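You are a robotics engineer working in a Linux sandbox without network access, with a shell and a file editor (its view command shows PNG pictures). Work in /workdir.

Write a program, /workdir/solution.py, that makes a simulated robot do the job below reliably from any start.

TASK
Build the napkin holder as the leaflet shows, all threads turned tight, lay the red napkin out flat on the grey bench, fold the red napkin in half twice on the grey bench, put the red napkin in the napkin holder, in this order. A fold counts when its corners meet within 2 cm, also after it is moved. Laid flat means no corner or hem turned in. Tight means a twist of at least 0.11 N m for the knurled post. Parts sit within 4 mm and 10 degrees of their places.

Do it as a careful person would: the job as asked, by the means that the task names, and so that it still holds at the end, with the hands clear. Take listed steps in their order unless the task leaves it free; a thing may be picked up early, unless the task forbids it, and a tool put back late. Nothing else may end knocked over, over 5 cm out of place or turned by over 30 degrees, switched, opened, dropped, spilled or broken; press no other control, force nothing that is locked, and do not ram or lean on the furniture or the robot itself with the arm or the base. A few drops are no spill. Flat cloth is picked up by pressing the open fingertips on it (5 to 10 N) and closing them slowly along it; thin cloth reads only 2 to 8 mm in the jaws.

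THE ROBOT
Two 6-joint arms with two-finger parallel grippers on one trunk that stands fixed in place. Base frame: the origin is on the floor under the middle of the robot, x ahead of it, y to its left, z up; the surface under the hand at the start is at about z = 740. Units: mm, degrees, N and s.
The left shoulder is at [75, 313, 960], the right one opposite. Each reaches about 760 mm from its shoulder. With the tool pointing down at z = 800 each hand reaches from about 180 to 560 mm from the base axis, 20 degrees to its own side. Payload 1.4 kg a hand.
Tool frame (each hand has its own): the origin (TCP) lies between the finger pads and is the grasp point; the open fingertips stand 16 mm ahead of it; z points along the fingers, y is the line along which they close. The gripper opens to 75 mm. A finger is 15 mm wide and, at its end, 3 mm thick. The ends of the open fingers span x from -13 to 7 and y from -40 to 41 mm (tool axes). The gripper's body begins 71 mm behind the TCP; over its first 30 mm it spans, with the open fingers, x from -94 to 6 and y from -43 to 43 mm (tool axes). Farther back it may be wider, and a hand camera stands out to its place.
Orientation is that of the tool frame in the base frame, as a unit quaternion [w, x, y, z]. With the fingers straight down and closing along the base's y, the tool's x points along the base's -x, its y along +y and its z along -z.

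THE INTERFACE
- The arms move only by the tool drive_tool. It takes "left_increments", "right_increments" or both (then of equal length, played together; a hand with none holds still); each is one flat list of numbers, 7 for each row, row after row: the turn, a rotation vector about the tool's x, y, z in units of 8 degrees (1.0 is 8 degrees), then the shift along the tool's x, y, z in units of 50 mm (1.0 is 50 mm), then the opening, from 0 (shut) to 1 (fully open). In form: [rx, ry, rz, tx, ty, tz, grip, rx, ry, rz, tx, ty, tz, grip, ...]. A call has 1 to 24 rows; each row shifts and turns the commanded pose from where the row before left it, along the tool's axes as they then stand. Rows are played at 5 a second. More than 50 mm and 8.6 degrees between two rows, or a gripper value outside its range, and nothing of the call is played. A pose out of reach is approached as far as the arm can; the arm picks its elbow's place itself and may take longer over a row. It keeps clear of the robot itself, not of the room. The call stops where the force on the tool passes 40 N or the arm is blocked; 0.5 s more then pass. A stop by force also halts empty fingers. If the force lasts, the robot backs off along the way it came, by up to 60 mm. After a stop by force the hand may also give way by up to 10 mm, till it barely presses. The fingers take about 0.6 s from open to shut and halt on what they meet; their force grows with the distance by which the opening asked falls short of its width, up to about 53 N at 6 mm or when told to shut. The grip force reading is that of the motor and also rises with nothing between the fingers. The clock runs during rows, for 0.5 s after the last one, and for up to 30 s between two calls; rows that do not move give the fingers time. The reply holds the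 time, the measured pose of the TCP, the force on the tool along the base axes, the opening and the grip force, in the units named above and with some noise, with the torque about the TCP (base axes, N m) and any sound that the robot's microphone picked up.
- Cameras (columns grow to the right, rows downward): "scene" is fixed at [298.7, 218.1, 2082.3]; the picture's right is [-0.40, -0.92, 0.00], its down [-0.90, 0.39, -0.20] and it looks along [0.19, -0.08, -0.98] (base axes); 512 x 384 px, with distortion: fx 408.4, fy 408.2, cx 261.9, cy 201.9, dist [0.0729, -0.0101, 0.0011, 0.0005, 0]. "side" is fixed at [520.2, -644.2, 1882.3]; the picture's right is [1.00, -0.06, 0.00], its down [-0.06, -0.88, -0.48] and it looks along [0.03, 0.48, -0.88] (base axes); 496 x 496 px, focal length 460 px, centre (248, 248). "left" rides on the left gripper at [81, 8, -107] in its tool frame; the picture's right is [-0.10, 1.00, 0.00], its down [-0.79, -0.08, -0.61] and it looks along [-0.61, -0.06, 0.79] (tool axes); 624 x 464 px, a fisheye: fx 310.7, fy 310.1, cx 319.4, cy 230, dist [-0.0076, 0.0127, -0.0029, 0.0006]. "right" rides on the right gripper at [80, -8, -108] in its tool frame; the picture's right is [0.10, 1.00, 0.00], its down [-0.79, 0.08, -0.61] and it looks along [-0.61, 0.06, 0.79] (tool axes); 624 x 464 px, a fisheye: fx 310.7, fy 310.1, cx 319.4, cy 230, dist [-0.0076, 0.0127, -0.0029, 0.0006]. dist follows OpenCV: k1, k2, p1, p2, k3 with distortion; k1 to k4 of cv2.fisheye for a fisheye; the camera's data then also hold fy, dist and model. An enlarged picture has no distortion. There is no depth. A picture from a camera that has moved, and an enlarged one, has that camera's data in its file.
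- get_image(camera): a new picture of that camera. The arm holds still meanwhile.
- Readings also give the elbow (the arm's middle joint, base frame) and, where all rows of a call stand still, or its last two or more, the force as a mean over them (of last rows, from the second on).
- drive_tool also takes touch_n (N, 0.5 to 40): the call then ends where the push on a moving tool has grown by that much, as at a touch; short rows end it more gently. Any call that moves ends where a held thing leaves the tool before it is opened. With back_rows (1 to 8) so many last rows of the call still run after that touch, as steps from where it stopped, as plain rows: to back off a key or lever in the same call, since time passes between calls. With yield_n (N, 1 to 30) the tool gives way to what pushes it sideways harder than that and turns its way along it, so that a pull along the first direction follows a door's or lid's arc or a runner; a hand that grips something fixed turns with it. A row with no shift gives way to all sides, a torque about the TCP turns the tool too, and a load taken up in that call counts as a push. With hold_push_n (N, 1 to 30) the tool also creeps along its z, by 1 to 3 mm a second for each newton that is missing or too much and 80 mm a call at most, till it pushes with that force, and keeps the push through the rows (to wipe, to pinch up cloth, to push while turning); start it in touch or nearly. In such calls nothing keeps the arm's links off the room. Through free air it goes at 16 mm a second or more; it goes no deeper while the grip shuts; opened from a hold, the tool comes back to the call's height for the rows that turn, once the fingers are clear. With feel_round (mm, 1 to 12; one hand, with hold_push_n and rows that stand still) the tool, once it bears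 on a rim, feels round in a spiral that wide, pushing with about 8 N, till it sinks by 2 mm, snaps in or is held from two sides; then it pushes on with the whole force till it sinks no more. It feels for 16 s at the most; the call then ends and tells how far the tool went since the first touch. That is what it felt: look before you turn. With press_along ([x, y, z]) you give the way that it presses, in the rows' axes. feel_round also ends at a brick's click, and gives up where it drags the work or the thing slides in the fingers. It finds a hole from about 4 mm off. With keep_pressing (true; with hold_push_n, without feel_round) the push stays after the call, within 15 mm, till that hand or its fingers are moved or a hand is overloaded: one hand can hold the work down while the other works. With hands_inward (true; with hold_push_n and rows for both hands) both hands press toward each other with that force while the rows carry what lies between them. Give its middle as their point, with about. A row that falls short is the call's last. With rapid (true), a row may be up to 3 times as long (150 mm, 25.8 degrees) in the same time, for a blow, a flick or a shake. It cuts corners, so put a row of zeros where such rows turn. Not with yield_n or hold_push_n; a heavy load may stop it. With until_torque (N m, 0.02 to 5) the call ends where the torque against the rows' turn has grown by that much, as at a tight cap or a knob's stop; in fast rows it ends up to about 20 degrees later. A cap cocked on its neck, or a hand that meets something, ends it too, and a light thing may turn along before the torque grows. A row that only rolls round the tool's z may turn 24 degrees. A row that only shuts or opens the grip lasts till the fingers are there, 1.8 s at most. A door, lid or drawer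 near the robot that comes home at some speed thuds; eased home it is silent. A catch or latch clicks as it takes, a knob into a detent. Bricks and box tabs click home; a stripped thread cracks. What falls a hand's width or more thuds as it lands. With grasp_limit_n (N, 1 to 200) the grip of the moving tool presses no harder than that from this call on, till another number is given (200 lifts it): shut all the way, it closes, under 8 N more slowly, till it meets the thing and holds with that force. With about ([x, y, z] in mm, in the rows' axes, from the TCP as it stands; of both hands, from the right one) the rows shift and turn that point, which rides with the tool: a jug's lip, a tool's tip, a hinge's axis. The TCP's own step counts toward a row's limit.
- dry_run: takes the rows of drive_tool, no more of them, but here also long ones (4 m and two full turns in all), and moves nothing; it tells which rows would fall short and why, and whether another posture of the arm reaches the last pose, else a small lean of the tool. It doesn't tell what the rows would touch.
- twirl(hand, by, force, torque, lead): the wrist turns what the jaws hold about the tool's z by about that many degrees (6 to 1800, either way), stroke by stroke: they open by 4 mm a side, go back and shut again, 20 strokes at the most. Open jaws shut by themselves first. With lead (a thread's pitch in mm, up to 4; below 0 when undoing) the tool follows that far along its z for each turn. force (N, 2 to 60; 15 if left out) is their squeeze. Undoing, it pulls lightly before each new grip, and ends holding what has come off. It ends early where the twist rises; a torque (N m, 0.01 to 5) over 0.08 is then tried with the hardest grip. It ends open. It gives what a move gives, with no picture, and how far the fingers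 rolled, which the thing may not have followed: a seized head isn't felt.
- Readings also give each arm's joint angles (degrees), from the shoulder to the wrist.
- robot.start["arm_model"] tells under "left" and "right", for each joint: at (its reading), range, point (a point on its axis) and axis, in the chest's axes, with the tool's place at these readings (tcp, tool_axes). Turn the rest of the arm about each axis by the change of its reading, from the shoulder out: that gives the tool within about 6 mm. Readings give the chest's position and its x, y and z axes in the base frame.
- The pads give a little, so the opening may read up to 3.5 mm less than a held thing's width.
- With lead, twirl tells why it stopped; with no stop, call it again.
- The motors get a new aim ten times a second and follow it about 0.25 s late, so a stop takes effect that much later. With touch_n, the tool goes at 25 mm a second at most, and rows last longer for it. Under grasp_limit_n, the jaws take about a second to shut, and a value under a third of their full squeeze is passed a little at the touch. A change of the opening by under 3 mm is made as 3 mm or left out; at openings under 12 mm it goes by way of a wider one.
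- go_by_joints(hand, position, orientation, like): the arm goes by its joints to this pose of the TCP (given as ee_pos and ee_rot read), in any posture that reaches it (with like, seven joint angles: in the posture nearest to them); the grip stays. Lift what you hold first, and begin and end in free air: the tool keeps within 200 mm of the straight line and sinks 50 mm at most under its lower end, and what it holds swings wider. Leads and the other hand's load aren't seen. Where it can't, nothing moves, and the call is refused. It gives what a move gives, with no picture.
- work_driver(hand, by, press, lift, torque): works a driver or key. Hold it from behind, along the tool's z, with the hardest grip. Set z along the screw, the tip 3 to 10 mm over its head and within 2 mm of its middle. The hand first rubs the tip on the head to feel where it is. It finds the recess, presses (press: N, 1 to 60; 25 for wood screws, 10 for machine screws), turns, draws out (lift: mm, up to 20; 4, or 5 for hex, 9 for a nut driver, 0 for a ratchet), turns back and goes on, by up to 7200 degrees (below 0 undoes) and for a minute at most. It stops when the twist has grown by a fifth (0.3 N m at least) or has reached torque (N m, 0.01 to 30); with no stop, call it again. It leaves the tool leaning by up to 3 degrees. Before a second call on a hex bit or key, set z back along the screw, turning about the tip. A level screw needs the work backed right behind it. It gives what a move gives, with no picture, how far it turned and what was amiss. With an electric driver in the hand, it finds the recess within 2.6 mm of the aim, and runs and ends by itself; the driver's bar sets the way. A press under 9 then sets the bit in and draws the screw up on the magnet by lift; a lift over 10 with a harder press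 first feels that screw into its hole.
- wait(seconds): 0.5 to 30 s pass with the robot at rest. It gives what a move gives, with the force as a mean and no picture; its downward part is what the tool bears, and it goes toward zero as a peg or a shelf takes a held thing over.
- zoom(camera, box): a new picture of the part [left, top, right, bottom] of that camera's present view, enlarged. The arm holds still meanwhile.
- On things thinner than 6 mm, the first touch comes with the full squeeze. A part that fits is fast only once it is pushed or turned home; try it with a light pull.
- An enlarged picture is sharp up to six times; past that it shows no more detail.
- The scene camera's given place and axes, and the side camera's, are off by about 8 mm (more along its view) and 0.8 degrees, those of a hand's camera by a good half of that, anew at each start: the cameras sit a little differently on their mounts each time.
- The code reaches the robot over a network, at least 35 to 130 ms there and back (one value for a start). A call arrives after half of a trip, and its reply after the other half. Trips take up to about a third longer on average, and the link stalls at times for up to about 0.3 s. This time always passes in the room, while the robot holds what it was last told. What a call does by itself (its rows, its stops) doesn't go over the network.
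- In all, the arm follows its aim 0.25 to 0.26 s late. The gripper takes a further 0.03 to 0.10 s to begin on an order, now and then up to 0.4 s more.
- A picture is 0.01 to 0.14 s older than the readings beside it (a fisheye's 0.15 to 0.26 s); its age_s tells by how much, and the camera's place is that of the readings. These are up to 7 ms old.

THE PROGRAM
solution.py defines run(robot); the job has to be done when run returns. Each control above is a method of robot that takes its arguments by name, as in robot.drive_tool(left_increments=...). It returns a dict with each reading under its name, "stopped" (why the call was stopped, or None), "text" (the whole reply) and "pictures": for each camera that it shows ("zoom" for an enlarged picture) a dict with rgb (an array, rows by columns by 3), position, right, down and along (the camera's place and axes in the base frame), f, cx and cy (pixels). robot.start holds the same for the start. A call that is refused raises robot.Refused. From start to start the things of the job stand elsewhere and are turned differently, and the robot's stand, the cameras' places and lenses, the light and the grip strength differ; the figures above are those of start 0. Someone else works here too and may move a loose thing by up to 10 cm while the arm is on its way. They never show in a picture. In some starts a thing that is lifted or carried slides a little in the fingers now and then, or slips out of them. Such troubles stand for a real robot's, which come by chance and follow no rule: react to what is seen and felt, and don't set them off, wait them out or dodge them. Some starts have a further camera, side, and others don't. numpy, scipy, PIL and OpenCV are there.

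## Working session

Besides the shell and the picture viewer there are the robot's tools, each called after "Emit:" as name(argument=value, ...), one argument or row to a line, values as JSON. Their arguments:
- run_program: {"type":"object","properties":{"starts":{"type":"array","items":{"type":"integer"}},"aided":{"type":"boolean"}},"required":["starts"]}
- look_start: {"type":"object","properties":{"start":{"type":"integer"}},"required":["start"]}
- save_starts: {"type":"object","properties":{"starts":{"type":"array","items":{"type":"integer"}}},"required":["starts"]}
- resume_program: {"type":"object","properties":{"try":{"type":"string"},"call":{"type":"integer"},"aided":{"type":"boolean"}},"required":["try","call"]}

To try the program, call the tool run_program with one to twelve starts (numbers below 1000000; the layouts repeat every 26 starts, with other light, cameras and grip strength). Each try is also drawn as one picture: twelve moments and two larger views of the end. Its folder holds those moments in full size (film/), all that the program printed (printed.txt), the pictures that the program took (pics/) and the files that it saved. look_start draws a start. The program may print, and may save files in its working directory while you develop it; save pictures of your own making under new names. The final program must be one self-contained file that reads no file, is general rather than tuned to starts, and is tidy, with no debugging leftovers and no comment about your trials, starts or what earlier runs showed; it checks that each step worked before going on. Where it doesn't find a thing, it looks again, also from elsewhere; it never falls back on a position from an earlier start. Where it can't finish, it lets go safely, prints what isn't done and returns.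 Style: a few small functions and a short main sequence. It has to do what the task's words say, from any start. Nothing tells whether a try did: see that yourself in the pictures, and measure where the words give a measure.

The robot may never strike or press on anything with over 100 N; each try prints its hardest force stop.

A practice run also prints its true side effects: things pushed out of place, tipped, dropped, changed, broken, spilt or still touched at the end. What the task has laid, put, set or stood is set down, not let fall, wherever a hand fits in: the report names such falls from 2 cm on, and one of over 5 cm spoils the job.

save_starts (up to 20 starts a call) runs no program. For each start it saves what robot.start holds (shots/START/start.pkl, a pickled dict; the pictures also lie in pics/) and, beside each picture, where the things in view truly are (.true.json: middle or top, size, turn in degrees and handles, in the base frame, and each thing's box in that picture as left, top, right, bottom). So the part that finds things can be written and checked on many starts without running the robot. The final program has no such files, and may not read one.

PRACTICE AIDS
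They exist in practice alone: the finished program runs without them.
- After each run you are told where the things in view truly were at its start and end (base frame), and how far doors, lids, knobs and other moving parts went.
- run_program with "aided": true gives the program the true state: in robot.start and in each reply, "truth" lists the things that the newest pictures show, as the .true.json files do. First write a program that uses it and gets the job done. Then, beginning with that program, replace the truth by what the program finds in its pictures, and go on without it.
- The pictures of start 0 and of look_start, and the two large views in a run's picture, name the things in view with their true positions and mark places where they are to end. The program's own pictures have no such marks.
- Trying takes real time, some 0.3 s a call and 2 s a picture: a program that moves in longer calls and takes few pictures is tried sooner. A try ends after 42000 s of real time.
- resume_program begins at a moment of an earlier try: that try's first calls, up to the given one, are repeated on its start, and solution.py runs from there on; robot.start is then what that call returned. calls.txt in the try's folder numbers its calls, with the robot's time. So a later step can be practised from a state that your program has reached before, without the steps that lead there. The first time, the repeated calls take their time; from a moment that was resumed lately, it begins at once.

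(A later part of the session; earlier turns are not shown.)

Emit:
resume_program(
  try="074_start3",
  call=109,
  aided=true,
)

```text
start 3: the program ran to its end; ended at 280 s after 74 calls; force stops 0; side effects: none; picture: runs/084_start3/film.png
truly, at the start (base frame, mm): napkin holder middle [508.0, -368.0, 752.0], turned 42.0 degrees; name plate middle [340.0, 391.0, 769.0], turned -103.0 degrees; wire rail middle [527.0, 383.0, 778.0], turned -103.0 degrees; knurled post middle [647.0, 407.0, 751.0], turned 43.0 degrees; wire rail middle [510.0, 315.0, 778.0], turned -103.0 degrees; knurled post middle [386.0, 378.0, 760.0], turned -58.0 degrees; red napkin middle [506.0, -6.0, 759.0], its own corners [[539.0, 16.0, 741.0], [593.0, -76.0, 742.0], [491.0, -103.0, 741.0], [377.0, 105.0, 741.0]], 24% lying open; grey bench top [648.0, -20.0, 740.0], turned -90.0 degrees; napkin holder top [508.0, -368.0, 752.0], turned 42.0 degrees; rail board middle [465.0, 361.0, 755.0], turned -103.0 degrees
truly, at the end (base frame, mm): napkin holder middle [508.0, -368.0, 752.0], turned 42.0 degrees; name plate middle [340.0, 391.0, 769.0], turned -103.0 degrees; wire rail middle [527.0, 383.0, 778.0], turned -103.0 degrees; knurled post middle [647.0, 407.0, 751.0], turned 43.0 degrees; wire rail middle [510.0, 315.0, 778.0], turned -103.0 degrees; knurled post middle [386.0, 378.0, 760.0], turned -58.0 degrees; red napkin middle [429.0, 28.0, 744.0], its own corners [[617.0, 29.0, 744.0], [315.0, -116.0, 741.0], [314.0, -118.0, 741.0], [606.0, 11.0, 746.0]], 44% lying open; grey bench top [648.0, -20.0, 740.0], turned -90.0 degrees; napkin holder top [508.0, -368.0, 752.0], turned 42.0 degrees; rail board middle [465.0, 361.0, 755.0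], turned -103.0 degrees
   start [[190, -89, 3], [-182, -92, -1], [-189, -93, -1], [184, -94, 7]]
   pre [[180, -63, 2], [-181, -75, -1], [-185, -72, -1], [174, -68, 7]]
   post [[149, -84, 2], [-150, -97, -1], [-154, -97, -1], [137, -90, 5]] [2.4, 3.1]
   pre [[162, -74, 2], [-169, -79, -1], [-174, -79, -1], [149, -83, 6]]
   post [[146, -86, 1], [-156, -90, -1], [-157, -91, -1], [131, -93, 5]] [2.4, 3.4]
   pre [[157, -80, 1], [-166, -81, -1], [-168, -83, -1], [141, -89, 5]]
   post [[143, -89, 1], [-160, -85, -1], [-162, -87, -1], [126, -97, 4]] [2.4, 3.4]
   pre [[155, -83, 1], [-164, -82, -1], [-166, -83, -1], [137, -92, 5]]
   post [[145, -91, 2], [-166, -81, -1], [-168, -83, -1], [126, -101, 5]] [2.4, 3.1]
(50, 70, 12, 20)
EXC Mishap('a pinch did not take') ['run:2608', 'run:2716', 'play:2274', 'pinch_up:2339']
```

```bash
cd /workdir && grep -h "hang\|down\|lift\|before\|after" runs/081*/log.txt runs/082*/log.txt | cut -c1-150; cat dev/grid.py; ls runs/081_start3 | head -40
```

```text
   after left 0.6
   before right 2.6
   after right 0.8
   lift None [3.1, 2.7]
   hang [[257, -88, 27], [241, -94, 45], [237, -106, 47], [279, -87, 54]]
   down None [3.1, 3.1]
   down [[180, -100, -1], [153, -109, 0], [151, -115, -1], [155, -111, 9]]
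   after left -1.7
   before right 3.4
   after right 3.5
   lift None [3.1, 3.1]
   hang [[266, -88, 30], [238, -100, 46], [227, -108, 49], [286, -88, 54]]
   down None [3.4, 3.1]
   down [[174, -101, -1], [155, -110, -1], [147, -118, -1], [154, -110, 7]]
# grid.py "runs" names... : one row per try
from vc import *
def T(r,n,size=380):
    tile=np.zeros((290,size,3),np.uint8)
    if not os.path.exists(f'/workdir/runs/{r}/{n.rstrip("@")}.png'): return tile
    if n.endswith('@'): c=cl(r,n[:-1]); im=drawcloth(c,c.tc,1,28)
    else: im=np.array(Image.open(f'/workdir/runs/{r}/{n}.png').convert('RGB'))
    if 'side' in n: im=im[90:330,110:414]
    k=min(size/im.shape[1],290/im.shape[0],1.3); im=cv2.resize(im,None,fx=k,fy=k,interpolation=cv2.INTER_AREA)[:290,:size]; tile[:im.shape[0],:im.shape[1]]=im
    cv2.putText(tile,f'{r} {n}',(2,285),0,.5,(255,255,0),1); return tile
save('/workdir/a.png',np.vstack([np.hstack([T(r,n) for n in sys.argv[2:]]) for r in sys.argv[1].split()]))
calls.pkl
calls.txt
ck_111.pkl
ck_150.pkl
f2.pk
f2.png
f2_down_side.pk
f2_down_side.png
f2_hang_side.pk
f2_hang_side.png
f2_post_left.pk
f2_post_left.png
f2_post_right.pk
f2_post_right.png
f2_pre_left.pk
f2_pre_left.png
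f2_pre_right.pk
f2_pre_right.png
film
film.png
log.txt
pics
printed.txt
solution.py
t.pk
t.png
```

```bash
cd /workdir && ./py dev/grid.py "081_start3 082_start3" f2_pre_right f2_post_right f2_hang_side f2
```

```text
(no output)
```

View /workdir/a.png

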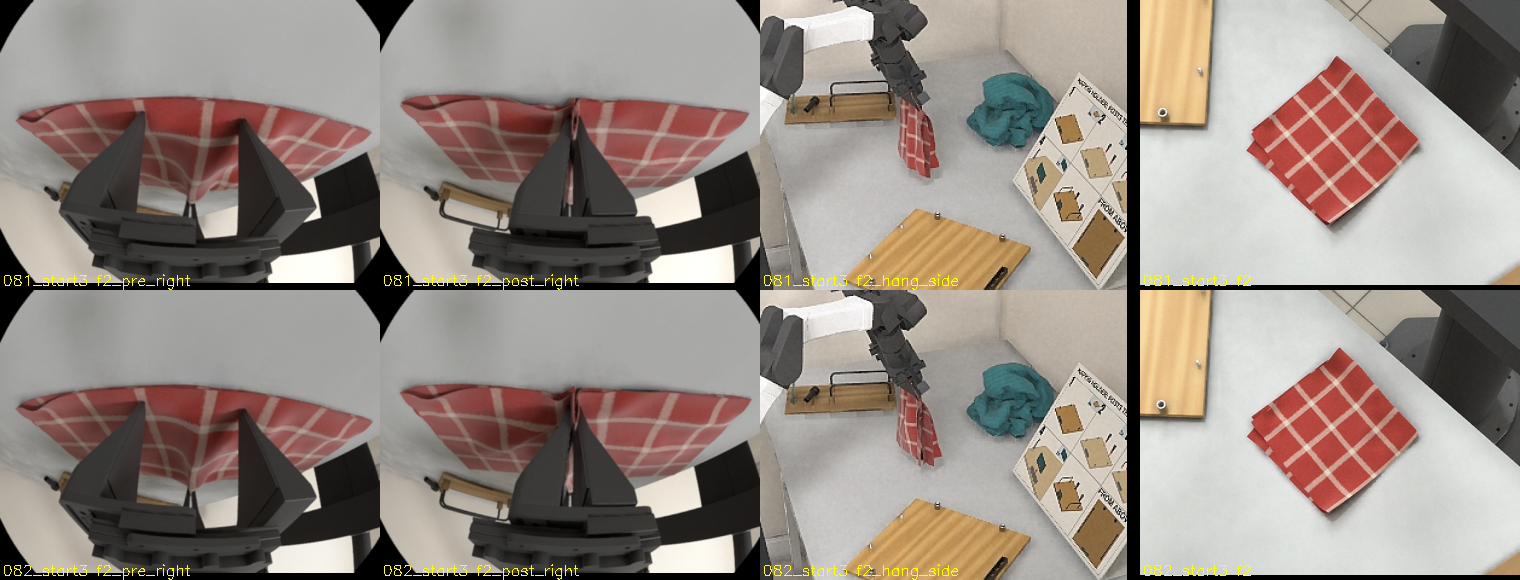

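```bash
cd /workdir && ./py - <<'E'
import cv2,numpy as np
r='runs/081_start3/'
a=cv2.imread(r+'f2_pre_right.png')[130:290,10:330]; b=cv2.imread(r+'f2_post_right.png')[130:290,10:330]
c=cv2.imread(r+'f2_post_right.png')[130:290,240:400]; d=cv2.imread(r+'f2_hang_side.png')[160:280,180:300]
up=lambda i,h:cv2.resize(i,None,fx=h/i.shape[0],fy=h/i.shape[0],interpolation=cv2.INTER_CUBIC)
top=np.hstack([up(a,380),up(b,380)]); bot=np.hstack([up(c,480),up(d,480),up(cv2.imread(r+'f2.png')[60:420,40:460],480)])
W=max(top.shape[1],bot.shape[1]); pad=lambda i:np.pad(i,[(0,0),(0,W-i.shape[1]),(0,0)])
cv2.imwrite('a.png',np.vstack([pad(top),pad(bot)]))
E
```

```text
(no output)
```

View /workdir/a.png

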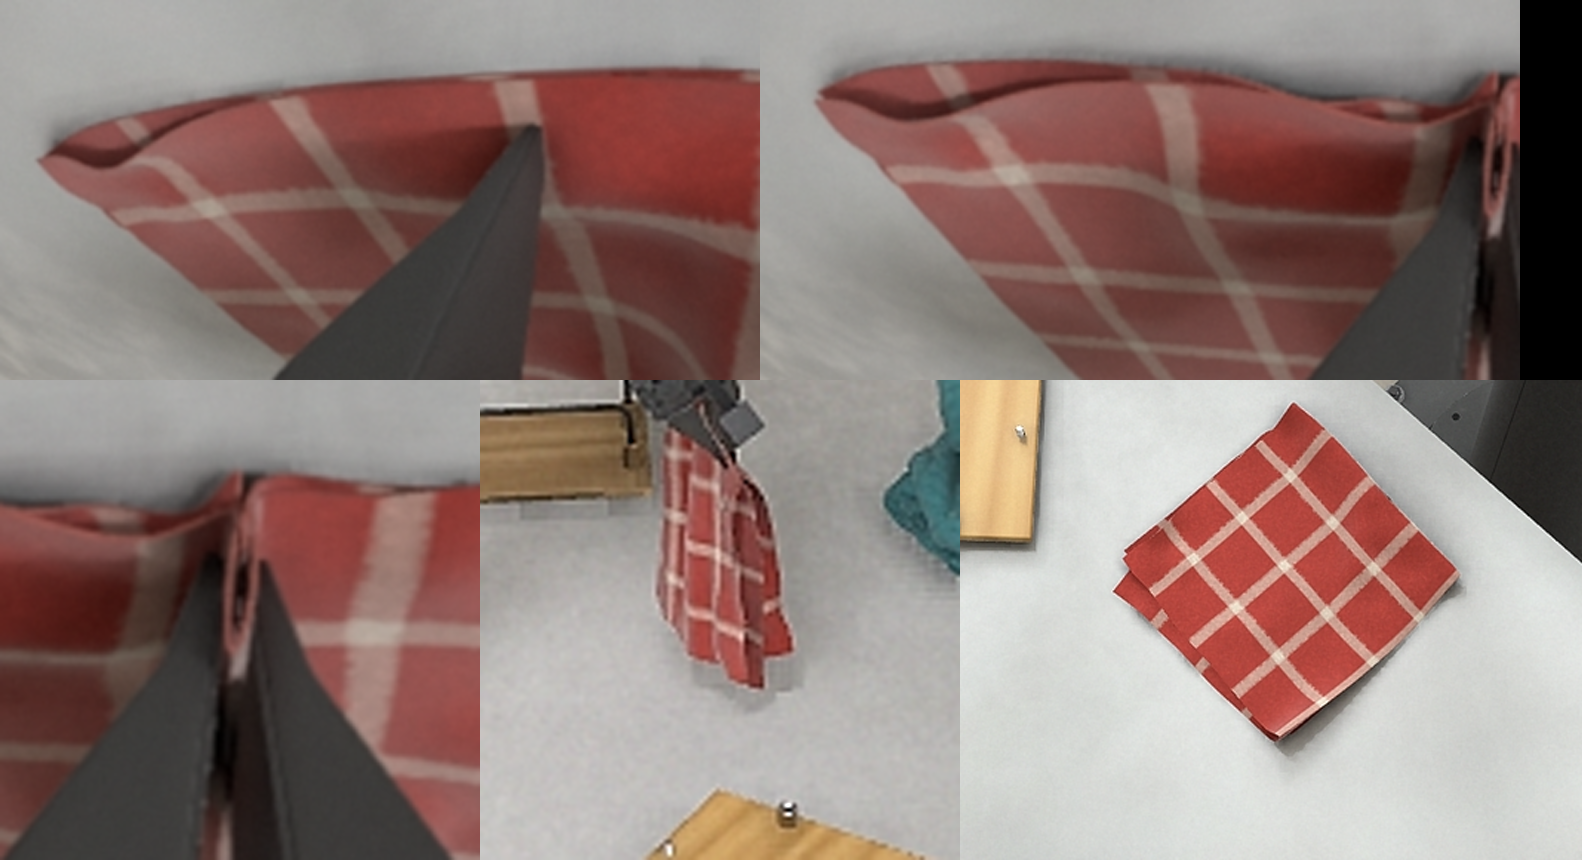

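```bash
cd /workdir
cat > tests/stow2.py <<'E'
VAR = [4, 12]
LIMIT = VAR[(run_no() - 85) % len(VAR)]
FOLD_KINDS = ((28, 70, True, 7, 6), (14, 52))
def press_and_close(rig, pinches):
    late = any(p.late for p in pinches.values())
    rests = {hand: moved(hand.aim, -6 * Z) for hand in pinches}
    pressed = {hand: [hand.pushing(rest, -share * pinches[hand].press * Z, FINGERTIPS) for share in (0, 0.3, 0.6, 1, 1)] for hand, rest in rests.items()}
    widths = {hand: [*np.arange(hand.opening, 11, -pinch.pace)[1:], 0, 0] for hand, pinch in pinches.items()}
    rig.drive({hand: [(tool, hand.opening) for tool in tools] for hand, tools in pressed.items()}, grasp_limit_n=200)
    rig.drive({hand: [(tools[-1] @ shift(0.6 * (i % 2)), width) for i, width in enumerate(widths[hand])] for hand, tools in pressed.items()})
    w0 = [h.width for h in rig.hands]
    rig.drive({hand: [(tools[-1], 0)] * 2 for hand, tools in pressed.items()}, grasp_limit_n=LIMIT)
    sweep(rig, {hand: [rest] for hand, rest in rests.items()}, 15)
    snap(rig.room, 'post', ['right']); say('   post', carry(inv(rig.frame), tcs(rig.room)).round().astype(int).tolist(), w0, [h.width for h in rig.hands], [rig.reply[h.name + '_grasp_force'] for h in rig.hands])
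    if late:
        for z in (10, 30):
            sweep(rig, {h: [moved(h.aim, z * Z)] for h in pinches}, 15); snap(rig.room, f'up{z}', ['right']); say('   up', carry(inv(rig.frame), tcs(rig.room)).round().astype(int).tolist(), [h.width for h in rig.hands])
def watch_hang(d): snap(d.room, 'hang', ['side', 'right']); say('   hang', offs(d, tcs(d.room)), [h.width for h in d.room.rig.hands])
_om = off_middle
def off_middle(hand, cloth, pinch, drawn): return 0.0 if pinch.late and drawn > 6 else _om(hand, cloth, pinch, drawn)
@guard
def run(robot):
    room, _ = restore(robot, '074_start3', 109); relink(room); story = [str(LIMIT)]
    try:
        c = look(room, 't'); tag[0] = 'f2'
        d = plan_fold(room, c, np.array([.5, -.87])); mark(c, d); d.width -= 4
        room.rig.room, room.rig.frame = room, d.start; d.play(c)
        c = look(room, 'f2'); story.append(f'f2 {pair_gaps(c.tc)[-1]} {c.rectangle()[1].round()} {offs(d, c.tc)}')
    finally: say(' | '.join(story))
E
python3 build.py tests/cloth_common.py tests/stow2.py
```

```text
(no output)
```

Emit:
resume_program(
  try="074_start3",
  call=109,
  aided=true,
)

```text
start 3: the program ran to its end; ended at 260 s after 54 calls; force stops 0; side effects: none; picture: runs/085_start3/film.png
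truly, at the start (base frame, mm): napkin holder middle [508.0, -368.0, 752.0], turned 42.0 degrees; name plate middle [340.0, 391.0, 769.0], turned -103.0 degrees; wire rail middle [527.0, 383.0, 778.0], turned -103.0 degrees; knurled post middle [647.0, 407.0, 751.0], turned 43.0 degrees; wire rail middle [510.0, 315.0, 778.0], turned -103.0 degrees; knurled post middle [386.0, 378.0, 760.0], turned -58.0 degrees; red napkin middle [506.0, -6.0, 759.0], its own corners [[539.0, 16.0, 741.0], [593.0, -76.0, 742.0], [491.0, -103.0, 741.0], [377.0, 105.0, 741.0]], 24% lying open; grey bench top [648.0, -20.0, 740.0], turned -90.0 degrees; napkin holder top [508.0, -368.0, 752.0], turned 42.0 degrees; rail board middle [465.0, 361.0, 755.0], turned -103.0 degrees
truly, at the end (base frame, mm): napkin holder middle [508.0, -368.0, 752.0], turned 42.0 degrees; name plate middle [340.0, 391.0, 769.0], turned -103.0 degrees; wire rail middle [527.0, 383.0, 778.0], turned -103.0 degrees; knurled post middle [647.0, 407.0, 751.0], turned 43.0 degrees; wire rail middle [510.0, 315.0, 778.0], turned -103.0 degrees; knurled post middle [386.0, 378.0, 760.0], turned -58.0 degrees; red napkin middle [420.0, 36.0, 747.0], its own corners [[554.0, 17.0, 741.0], [489.0, 112.0, 741.0], [494.0, -85.0, 741.0], [477.0, -85.0, 742.0]], 34% lying open; grey bench top [648.0, -20.0, 740.0], turned -90.0 degrees; napkin holder top [508.0, -368.0, 752.0], turned 42.0 degrees; rail board middle [465.0, 361.0, 755.0], turned -103.0 degrees
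   post [[188, -64, 3], [-182, -72, -1], [-189, -72, -1], [183, -68, 6]] [2.7, 70.0] [2.4, 70.0] [4.4, 0.0]
   post [[185, -46, 3], [-183, -74, -1], [-189, -74, -1], [181, -50, 6]] [3.1, 70.0] [2.7, 70.0] [4.3, 0.0]
   post [[165, -57, 2], [-174, -82, -1], [-173, -87, -1], [150, -69, 4]] [2.4, 1.7] [2.4, 2.4] [3.7, 7.7]
   up [[165, -57, 2], [-174, -82, -1], [-173, -87, -1], [150, -69, 4]] [2.4, 2.4]
   up [[165, -57, 2], [-174, -82, -1], [-173, -87, -1], [146, -71, 5]] [2.4, 2.4]
   hang [[232, 20, 10], [209, 101, -1], [233, -79, 27], [264, -85, 53]] [2.4, 2.4]
4
EXC Mishap('the left hand is blocked') ['look:2655', 'find_napkin:2092', 'park:803', 'travel:782']
```

Emit:
resume_program(
  try="074_start3",
  call=109,
  aided=true,
)

```text
start 3: the program ran to its end; ended at 248 s after 47 calls; force stops 0; side effects: none; picture: runs/086_start3/film.png
truly, at the start (base frame, mm): napkin holder middle [508.0, -368.0, 752.0], turned 42.0 degrees; name plate middle [340.0, 391.0, 769.0], turned -103.0 degrees; wire rail middle [527.0, 383.0, 778.0], turned -103.0 degrees; knurled post middle [647.0, 407.0, 751.0], turned 43.0 degrees; wire rail middle [510.0, 315.0, 778.0], turned -103.0 degrees; knurled post middle [386.0, 378.0, 760.0], turned -58.0 degrees; red napkin middle [506.0, -6.0, 759.0], its own corners [[539.0, 16.0, 741.0], [593.0, -76.0, 742.0], [491.0, -103.0, 741.0], [377.0, 105.0, 741.0]], 24% lying open; grey bench top [648.0, -20.0, 740.0], turned -90.0 degrees; napkin holder top [508.0, -368.0, 752.0], turned 42.0 degrees; rail board middle [465.0, 361.0, 755.0], turned -103.0 degrees
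truly, at the end (base frame, mm): napkin holder middle [508.0, -368.0, 752.0], turned 42.0 degrees; name plate middle [340.0, 391.0, 769.0], turned -103.0 degrees; wire rail middle [527.0, 383.0, 778.0], turned -103.0 degrees; knurled post middle [647.0, 407.0, 751.0], turned 43.0 degrees; wire rail middle [510.0, 315.0, 778.0], turned -103.0 degrees; knurled post middle [386.0, 378.0, 760.0], turned -58.0 degrees; red napkin middle [403.0, -12.0, 743.0], its own corners [[503.0, -96.0, 742.0], [478.0, -108.0, 741.0], [475.0, -111.0, 741.0], [479.0, -104.0, 747.0]], 27% lying open; grey bench top [648.0, -20.0, 740.0], turned -90.0 degrees; napkin holder top [508.0, -368.0, 752.0], turned 42.0 degrees; rail board middle [465.0, 361.0, 755.0], turned -103.0 degrees
   post [[188, -72, 3], [-181, -75, -1], [-187, -74, -1], [183, -77, 7]] [3.7, 70.0] [3.1, 70.0] [8.6, 0.1]
   post [[164, -80, 2], [-151, -97, -1], [-154, -98, -1], [152, -87, 7]] [3.1, 3.1] [3.1, 3.1] [8.9, 21.0]
   up [[164, -80, 2], [-151, -97, -1], [-154, -98, -1], [152, -87, 7]] [3.1, 3.1]
   up [[162, -82, 1], [-157, -95, -1], [-160, -96, -1], [145, -90, 7]] [3.1, 3.1]
   hang [[261, -87, 26], [225, -91, 46], [219, -91, 43], [274, -85, 54]] [3.1, 3.1]
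12 | f2 32 [192. 202.] [[181, -97, 0], [156, -109, -1], [153, -112, -1], [157, -105, 5]]
```

```bash
cd /workdir && cat dev/vc.py | head -40; ./py - <<'E'
from vc import *
ims=[]
for r,n in (('086_start3','t'),('086_start3','f2'),('082_start3','f2')):
    c=cl(r,n); im=drawcloth(c,c.tc,2.2 if n=='f2' else 1.3,28); ims.append(im); print(im.shape)
H=max(i.shape[0] for i in ims)
top=np.hstack([np.pad(i,[(0,H-i.shape[0]),(0,0),(0,0)]) for i in ims])
r='/workdir/runs/086_start3/'
bot=np.hstack([np.array(Image.open(r+n+'.png').convert('RGB'))[100:400,40:580] for n in ('f2_post_right','f2_up30_right','f2_hang_right')])
W=max(top.shape[1],bot.shape[1]); pad=lambda i:np.pad(i,[(0,0),(0,W-i.shape[1]),(0,0)])
save('/workdir/a.png',np.vstack([pad(top),pad(bot)]))
E
```

```text
import os
from util import *
def cl(run,name):
    v=kept(run,name); low,high=v.on_level(box((0,v.size[0]-1),(0,v.size[1]-1),(0,))[:,:2],742).min(0)[:2],v.on_level(box((0,v.size[0]-1),(0,v.size[1]-1),(0,))[:,:2],742).max(0)[:2]
    c=Cloth(Plan(v,742,np.maximum(low,(120,-800)),np.minimum(high,(900,600)),1.0),v.grey); c.tc=(np.array(v.truth[0]['own_corners'])+v.off)[:,:2] if v.truth else []; c.open=v.truth[0]['lies_open'] if v.truth else 0
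    c.marks=getattr(v,'marks',[])
    return c
def drawcloth(c,extra=(),scale=1.0,pad=40):
    im=c.plan.rgb.copy(); P=lambda p: tuple(int(round(v)) for v in c.plan.cells(p)[::-1])
    for p in c.outline[::3]: im[P(p)[::-1]]=(255,255,0)
    for t in c.tips:
        cv2.circle(im,P(t.place),2,(0,0,255),-1)
        if t.true>0.05: cv2.putText(im,'%d'%(t.true*100),P(t.place-14*unit(t.ways.sum(0))+[4,-10]),0,.5,(0,0,160),2)
    for i,p in enumerate(extra): cv2.circle(im,P(p),4,(0,255,0),1); cv2.putText(im,str(i),P(p),0,.5,(0,255,255),1)
    for a,b in getattr(c,'marks',[]): cv2.line(im,P(a),P(b),(255,255,255),2)
    u=c.plan.cells(c.outline); a=np.maximum(u.min(0)-pad,0).astype(int); b=(u.max(0)+pad).astype(int)
    return cv2.resize(im[a[0]:b[0],a[1]:b[1]],None,fx=scale,fy=scale,interpolation=cv2.INTER_CUBIC)
(614, 500, 3)
(574, 559, 3)
(583, 570, 3)
```

View /workdir/a.png

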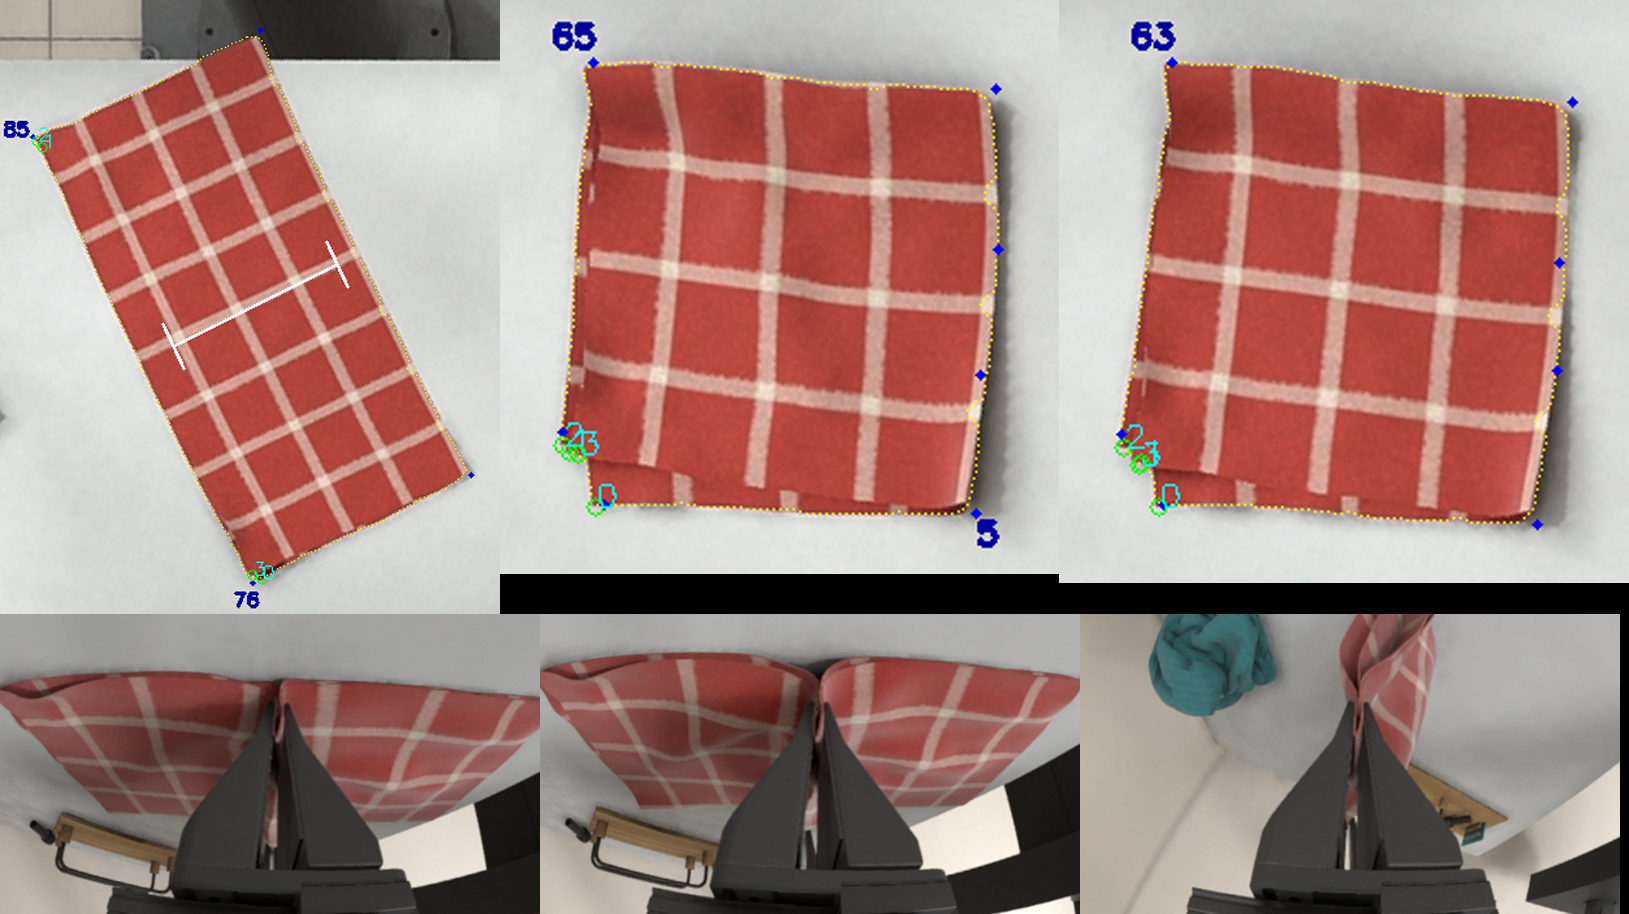

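```bash
cd /workdir && grep checkpoint runs/086*/log.txt; cat > tests/side1.py <<'E'
def edge_look(room, point, along, name, size=120):
    hand = room.rig.right
    tools = lookouts(room, hand, point, (230, 280, 340), 790)
    g = gaze_of(hand, tools, point) @ unit(along); travel(room, hand, tools[np.argmax(g)], JAW_SPAN)
    v = hand.picture(); z = room.rig.zoom(v, point + box((-size, size), (-10, 10), (0, 30))); keep(z, name); say(name, g.max())
@guard
def run(robot):
    room, _ = restore(robot, '086_start3', CALL); relink(room)
    edge_look(room, np.array([400., -105, 745]), (0, 1, -0.25), 'e1')
    edge_look(room, np.array([480., -30, 745]), (-0.5, 1, -0.3), 'e2', 60)
E
n=$(grep -o "checkpoint f2: call [0-9]*" runs/086*/log.txt | grep -o "[0-9]*$"); sed -i "s/CALL/$n/" tests/side1.py; python3 build.py tests/cloth_common.py tests/side1.py; echo $n
```

```text
[checkpoint t: call 111]
[checkpoint f2: call 156]
156
```

Emit:
resume_program(
  try="086_start3",
  call=156,
  aided=true,
)

```text
start 3: the program ran to its end; ended at 255 s after 6 calls; force stops 0; side effects: none; picture: runs/087_start3/film.png
truly, at the start (base frame, mm): napkin holder middle [508.0, -368.0, 752.0], turned 42.0 degrees; name plate middle [340.0, 391.0, 769.0], turned -103.0 degrees; wire rail middle [527.0, 383.0, 778.0], turned -103.0 degrees; knurled post middle [647.0, 407.0, 751.0], turned 43.0 degrees; wire rail middle [510.0, 315.0, 778.0], turned -103.0 degrees; knurled post middle [386.0, 378.0, 760.0], turned -58.0 degrees; red napkin middle [506.0, -6.0, 759.0], its own corners [[539.0, 16.0, 741.0], [593.0, -76.0, 742.0], [491.0, -103.0, 741.0], [377.0, 105.0, 741.0]], 24% lying open; grey bench top [648.0, -20.0, 740.0], turned -90.0 degrees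; napkin holder top [508.0, -368.0, 752.0], turned 42.0 degrees; rail board middle [465.0, 361.0, 755.0], turned -103.0 degrees
truly, at the end (base frame, mm): napkin holder middle [508.0, -368.0, 752.0], turned 42.0 degrees; name plate middle [340.0, 391.0, 769.0], turned -103.0 degrees; wire rail middle [527.0, 383.0, 778.0], turned -103.0 degrees; knurled post middle [647.0, 407.0, 751.0], turned 43.0 degrees; wire rail middle [510.0, 315.0, 778.0], turned -103.0 degrees; knurled post middle [386.0, 378.0, 760.0], turned -58.0 degrees; red napkin middle [403.0, -12.0, 743.0], its own corners [[503.0, -96.0, 742.0], [478.0, -108.0, 741.0], [475.0, -111.0, 741.0], [479.0, -104.0, 747.0]], 27% lying open; grey bench top [648.0, -20.0, 740.0], turned -90.0 degrees; napkin holder top [508.0, -368.0, 752.0], turned 42.0 degrees; rail board middle [465.0, 361.0, 755.0], turned -103.0 degrees; leaflet middle [873.0, -332.0, 873.0], turned -89.0 degrees
e1 0.9893297232057039
e2 0.9304108329114527
```

```bash
cd /workdir && ./py - <<'E'
import cv2,numpy as np
r='runs/087_start3/'
a=cv2.imread(r+'e1.png'); b=cv2.imread(r+'e2.png'); print(a.shape,b.shape)
up=lambda i:cv2.resize(i,None,fx=1.7,fy=1.7,interpolation=cv2.INTER_CUBIC)
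a,b=up(a),up(b); W=max(a.shape[1],b.shape[1]); pad=lambda i:np.pad(i,[(0,0),(0,W-i.shape[1]),(0,0)])
cv2.imwrite('a.png',np.vstack([pad(a),pad(b)]))
E
```

```text
(624, 624, 3) (624, 624, 3)
```

View /workdir/a.png

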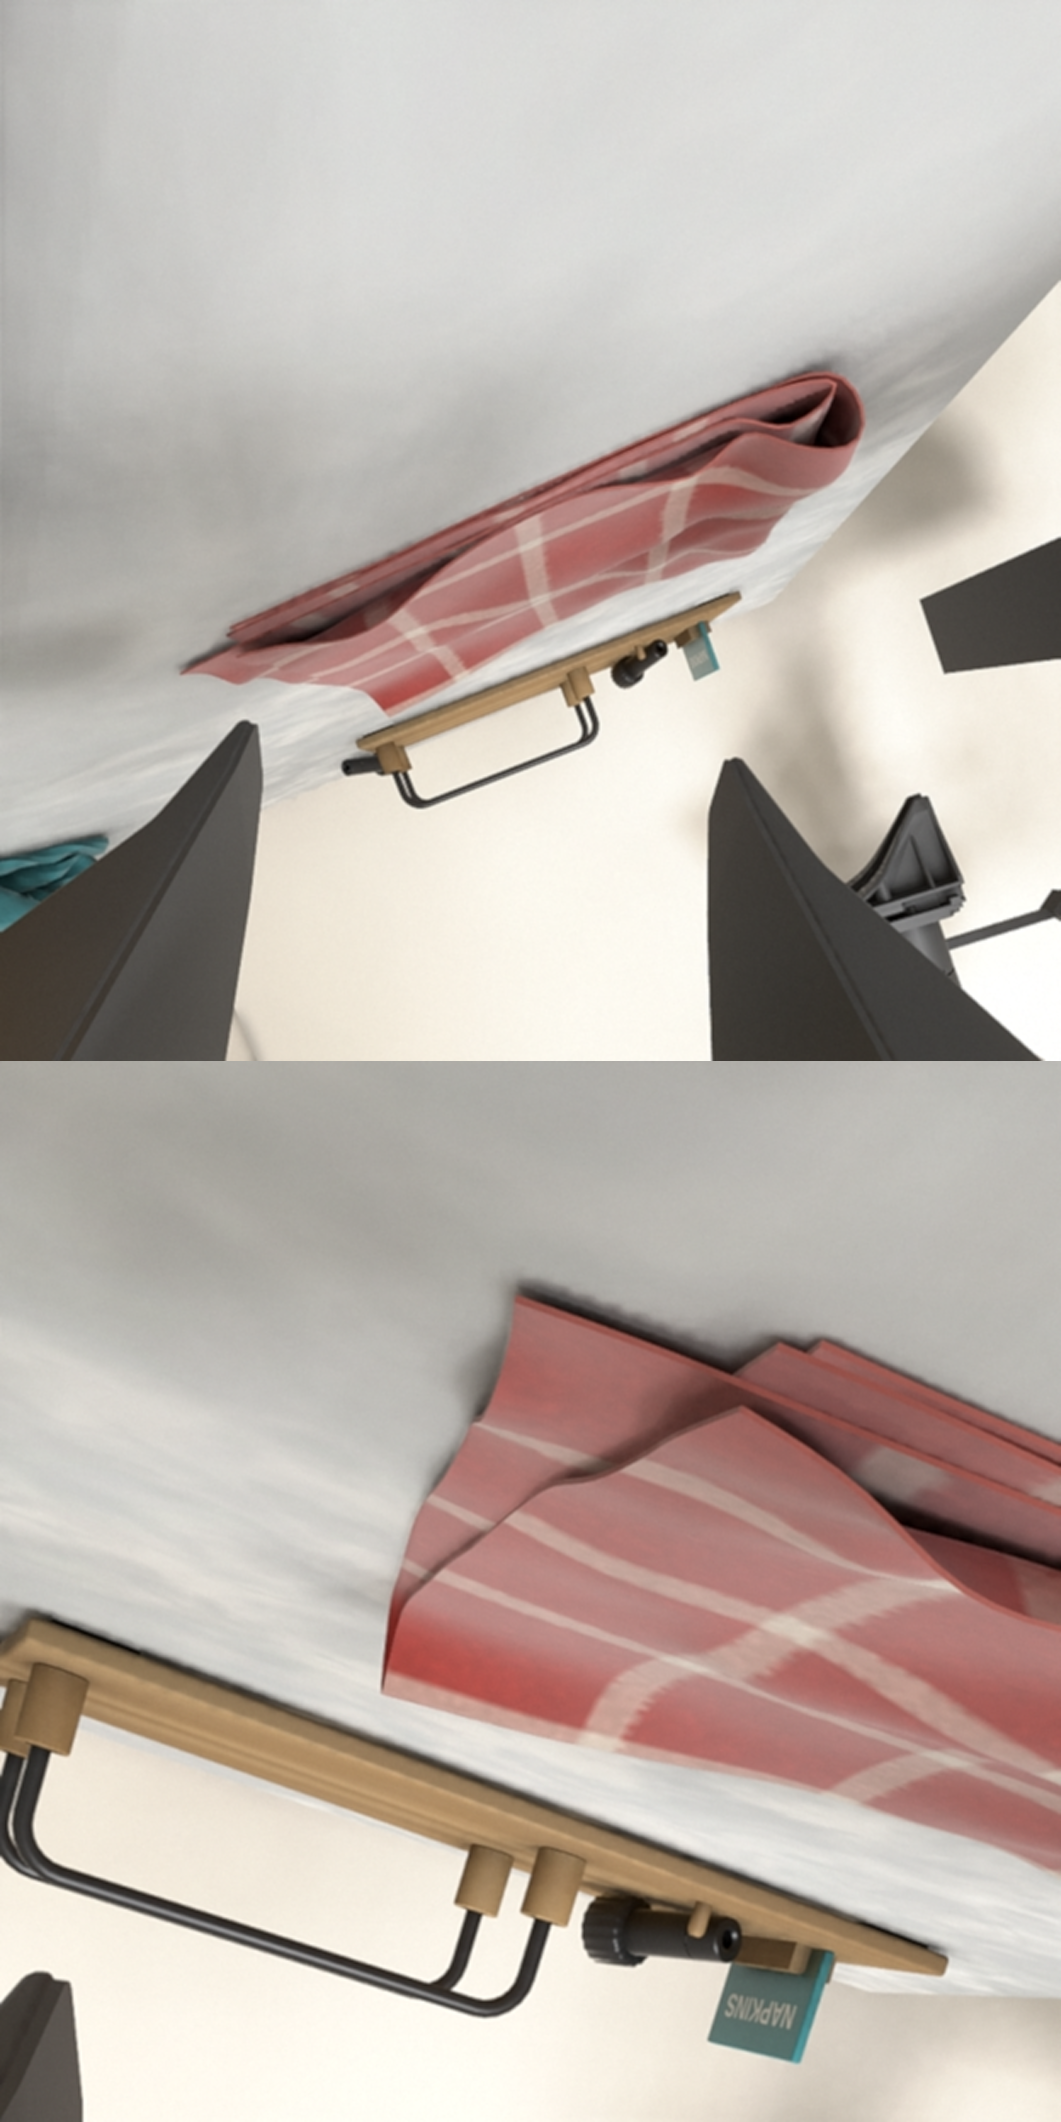

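```bash
cd /workdir && cat > tests/stow2.py <<'E'
FOLD_KINDS = ((28, 70, True, 7, 6), (14, 52))
def tipzoom(room, name):
    h = room.rig.right; v = h.picture()
    z = room.rig.zoom(v, carry(h.pose, box((0, 35), (-45, 45), (-25, 45)))); keep(z, name)
    say('  ', name, carry(inv(flat_pose(*carry(h.pose, FINGERTIPS)[:2], heading(room.rig.frame[:, 0]), CLOTH_Z)), tcs(room)).round().astype(int).tolist(), [h.width for h in room.rig.hands])
_pc = press_and_close
def press_and_close(rig, pinches):
    late = any(p.late for p in pinches.values())
    if late: tipzoom(rig.room, 'z0')
    _pc(rig, pinches)
    if late: tipzoom(rig.room, 'z1')
@guard
def run(robot):
    room, _ = restore(robot, '074_start3', 109); relink(room); rig = room.rig
    c = look(room, 't'); tag[0] = 'f2'
    d = plan_fold(room, c, np.array([.5, -.87])); d.width -= 4
    rig.room, rig.frame = room, d.start
    d.shifts = pinch_up(room, c, {hand: (path[0], d.grips[hand][1]) for hand, path in d.paths(0, 1).items()})
    base = d.paths(1, 2)
    for k, z in enumerate((40, 90, 140, 200)):
        sweep(rig, {h: [moved(p[0], z * Z)] for h, p in base.items()}, 30); tipzoom(room, f'z{k + 2}')
    checkpoint(room, 'hang')
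    snap(room, 'hang', ['side', 'right', 'left'])
E
python3 build.py tests/cloth_common.py tests/stow2.py
```

```text
(no output)
```

Emit:
resume_program(
  try="074_start3",
  call=109,
  aided=true,
)

```text
start 3: the program ran to its end; ended at 233 s after 35 calls; force stops 0; side effects: napkin is still touched; picture: runs/088_start3/film.png
truly, at the start (base frame, mm): napkin holder middle [508.0, -368.0, 752.0], turned 42.0 degrees; name plate middle [340.0, 391.0, 769.0], turned -103.0 degrees; wire rail middle [527.0, 383.0, 778.0], turned -103.0 degrees; knurled post middle [647.0, 407.0, 751.0], turned 43.0 degrees; wire rail middle [510.0, 315.0, 778.0], turned -103.0 degrees; knurled post middle [386.0, 378.0, 760.0], turned -58.0 degrees; red napkin middle [506.0, -6.0, 759.0], its own corners [[539.0, 16.0, 741.0], [593.0, -76.0, 742.0], [491.0, -103.0, 741.0], [377.0, 105.0, 741.0]], 24% lying open; grey bench top [648.0, -20.0, 740.0], turned -90.0 degrees; napkin holder top [508.0, -368.0, 752.0], turned 42.0 degrees; rail board middle [465.0, 361.0, 755.0], turned -103.0 degrees
truly, at the end (base frame, mm): napkin holder middle [508.0, -368.0, 752.0], turned 42.0 degrees; name plate middle [340.0, 391.0, 769.0], turned -103.0 degrees; wire rail middle [527.0, 383.0, 778.0], turned -103.0 degrees; knurled post middle [647.0, 407.0, 751.0], turned 43.0 degrees; wire rail middle [510.0, 315.0, 778.0], turned -103.0 degrees; knurled post middle [386.0, 378.0, 760.0], turned -58.0 degrees; red napkin middle [438.0, 23.0, 797.0], its own corners [[547.0, -15.0, 742.0], [435.0, -87.0, 741.0], [431.0, -92.0, 741.0], [540.0, -26.0, 741.0]], 22% lying open; grey bench top [648.0, -20.0, 740.0], turned -90.0 degrees; napkin holder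 top [508.0, -368.0, 752.0], turned 42.0 degrees; rail board middle [465.0, 361.0, 755.0], turned -103.0 degrees
   z0 [[184, 2, 2], [-180, -9, -1], [-186, -10, -1], [178, -3, 7]] [3.4, 70.0]
   z1 [[159, -20, 2], [-148, -30, -1], [-152, -31, -1], [148, -25, 7]] [3.4, 2.7]
   z2 [[135, -22, 2], [-111, -36, -1], [-116, -38, -1], [124, -29, 0]] [3.4, 2.7]
   z3 [[85, -21, 0], [-48, -36, -1], [-54, -38, -1], [73, -28, -1]] [3.4, 2.7]
EXC Mishap('the right hand cannot reach [462. -39. 947.]') ['run:2721', 'sweep:2179', 'drive:621', 'rows:543']
```

```bash
cd /workdir && ./py - <<'E'
import cv2,numpy as np
r='runs/088_start3/'
ims=[cv2.resize(cv2.imread(r+f'z{k}.png'),(500,440),interpolation=cv2.INTER_AREA) for k in range(6)]
cv2.imwrite('a.png',np.vstack([np.hstack(ims[:3]),np.hstack(ims[3:])]))
E
```

```text
[ WARN:0@0.043] global loadsave.cpp:275 findDecoder imread_('runs/088_start3/z4.png'): can't open/read file: check file path/integrity
Traceback (most recent call last):
  File "<stdin>", line 3, in <module>
cv2.error: OpenCV(4.12.0) /io/opencv/modules/imgproc/src/resize.cpp:4208: error: (-215:Assertion failed) !ssize.empty() in function 'resize'
```

View /workdir/a.png

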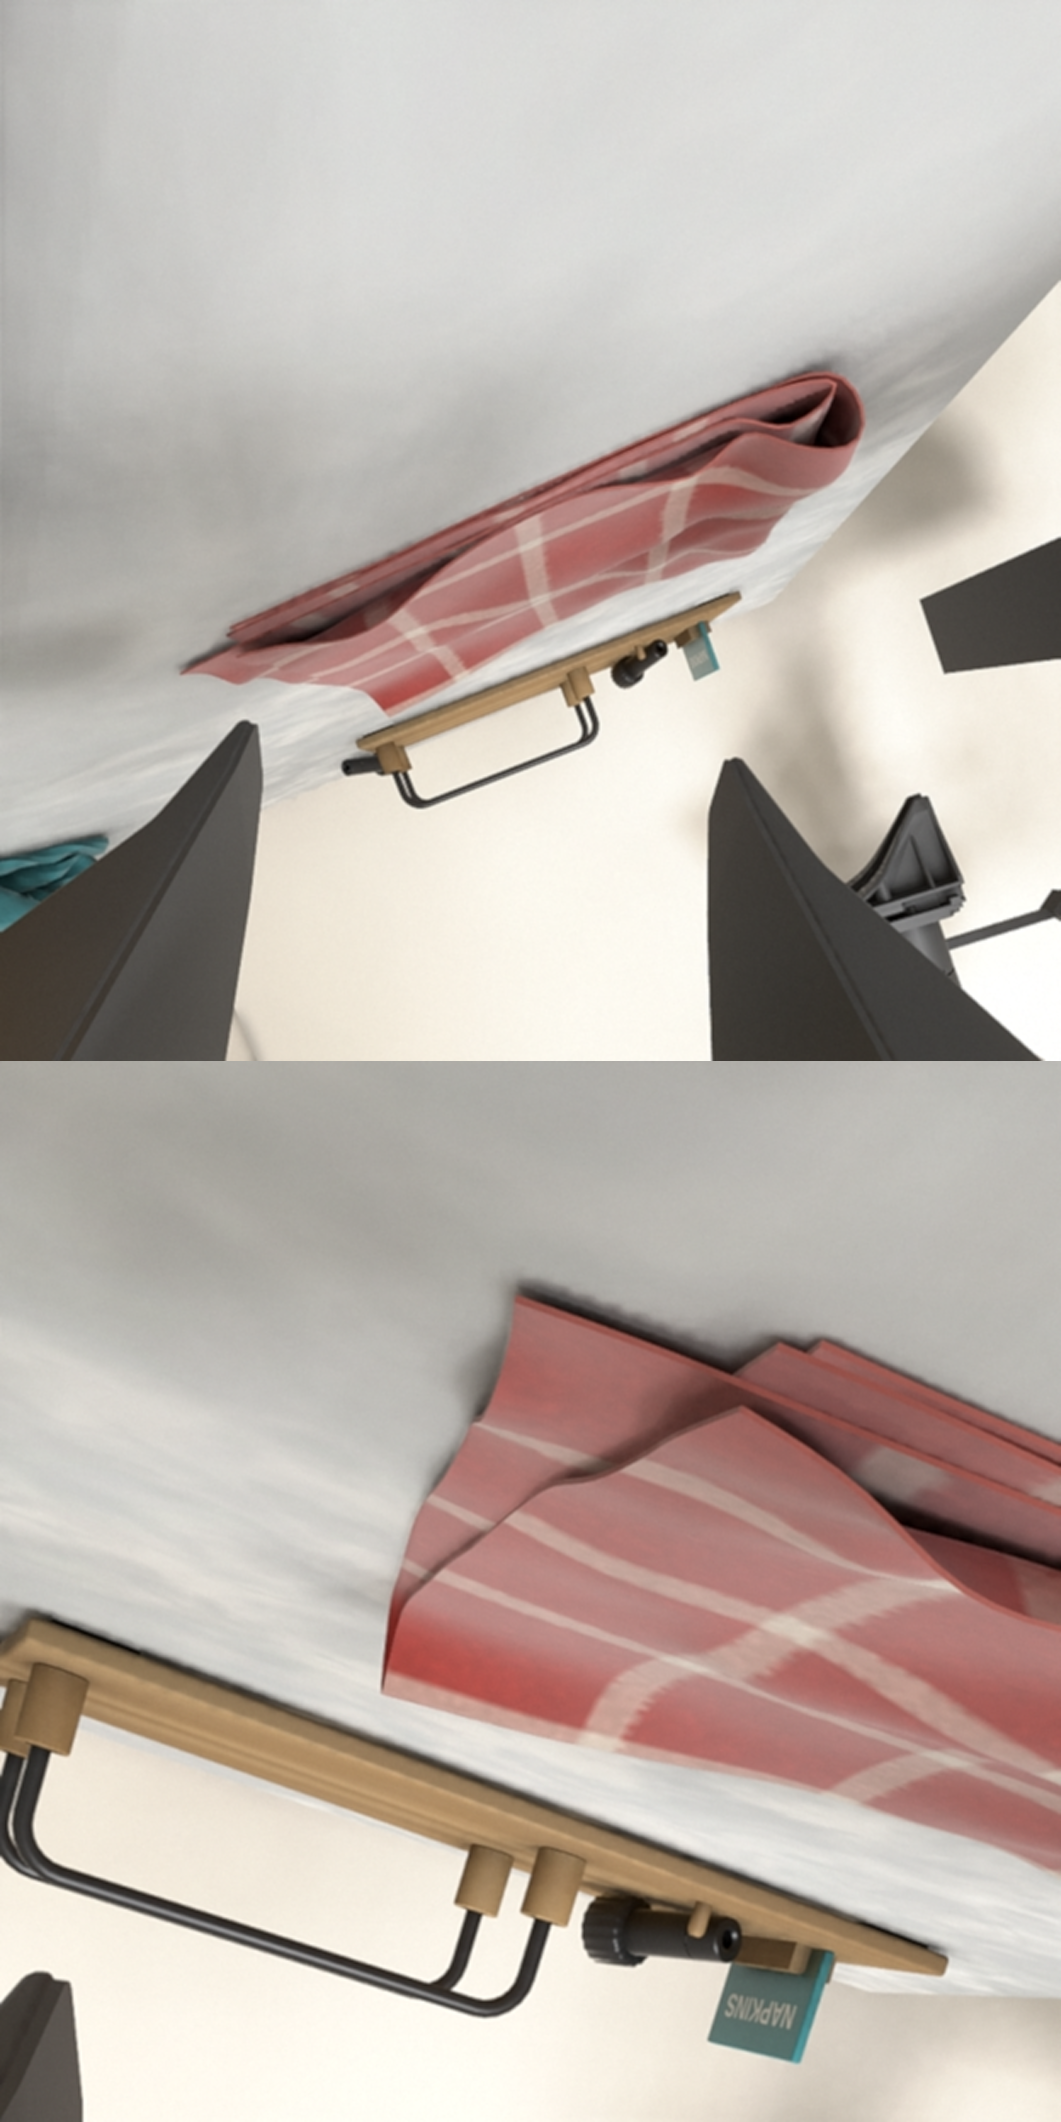

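```bash
cd /workdir && cat > tests/stow2.py <<'E'
FOLD_KINDS = ((28, 70, True, 7, 6), (14, 52))
def tipzoom(room, name):
    h = room.rig.right; v = h.picture(); keep(v, name)
    a, b = (carry(g.pose, FINGERTIPS) for g in room.rig.hands)
    tc = carry(inv(flat_pose(*b[:2], heading(a - b) - 90, b[2])), tcs(room))
    say('  ', name, round(b[2] - 742), tc.round().astype(int).tolist(), norm(tc).round(), [h.width for h in room.rig.hands], round(norm(a - b)), round(a[2] - b[2]))
@guard
def run(robot):
    room, _ = restore(robot, '074_start3', 109); relink(room); rig = room.rig
    c = look(room, 't'); tag[0] = 'f2'
    d = plan_fold(room, c, np.array([.5, -.87])); d.width -= 4
    d.shifts = pinch_up(room, c, {hand: (path[0], d.grips[hand][1]) for hand, path in d.paths(0, 1).items()})
    checkpoint(room, 'pinched', d.shifts[rig.right]); tipzoom(room, 'z0')
    for k in range(1, 13):
        sweep(rig, d.paths(k, k + 1), 40); tipzoom(room, f'z{k}')
    rig.drive({hand: [(path[0], 18)] * 3 + [(path[1], 18)] * 2 for hand, path in d.paths(-2).items()})
    c = look(room, 'f2'); say(f'f2 {pair_gaps(c.tc)[-1]} {c.rectangle()[1].round()} {offs(d, c.tc)}')
E
python3 build.py tests/cloth_common.py tests/stow2.py
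```

```text
(no output)
```

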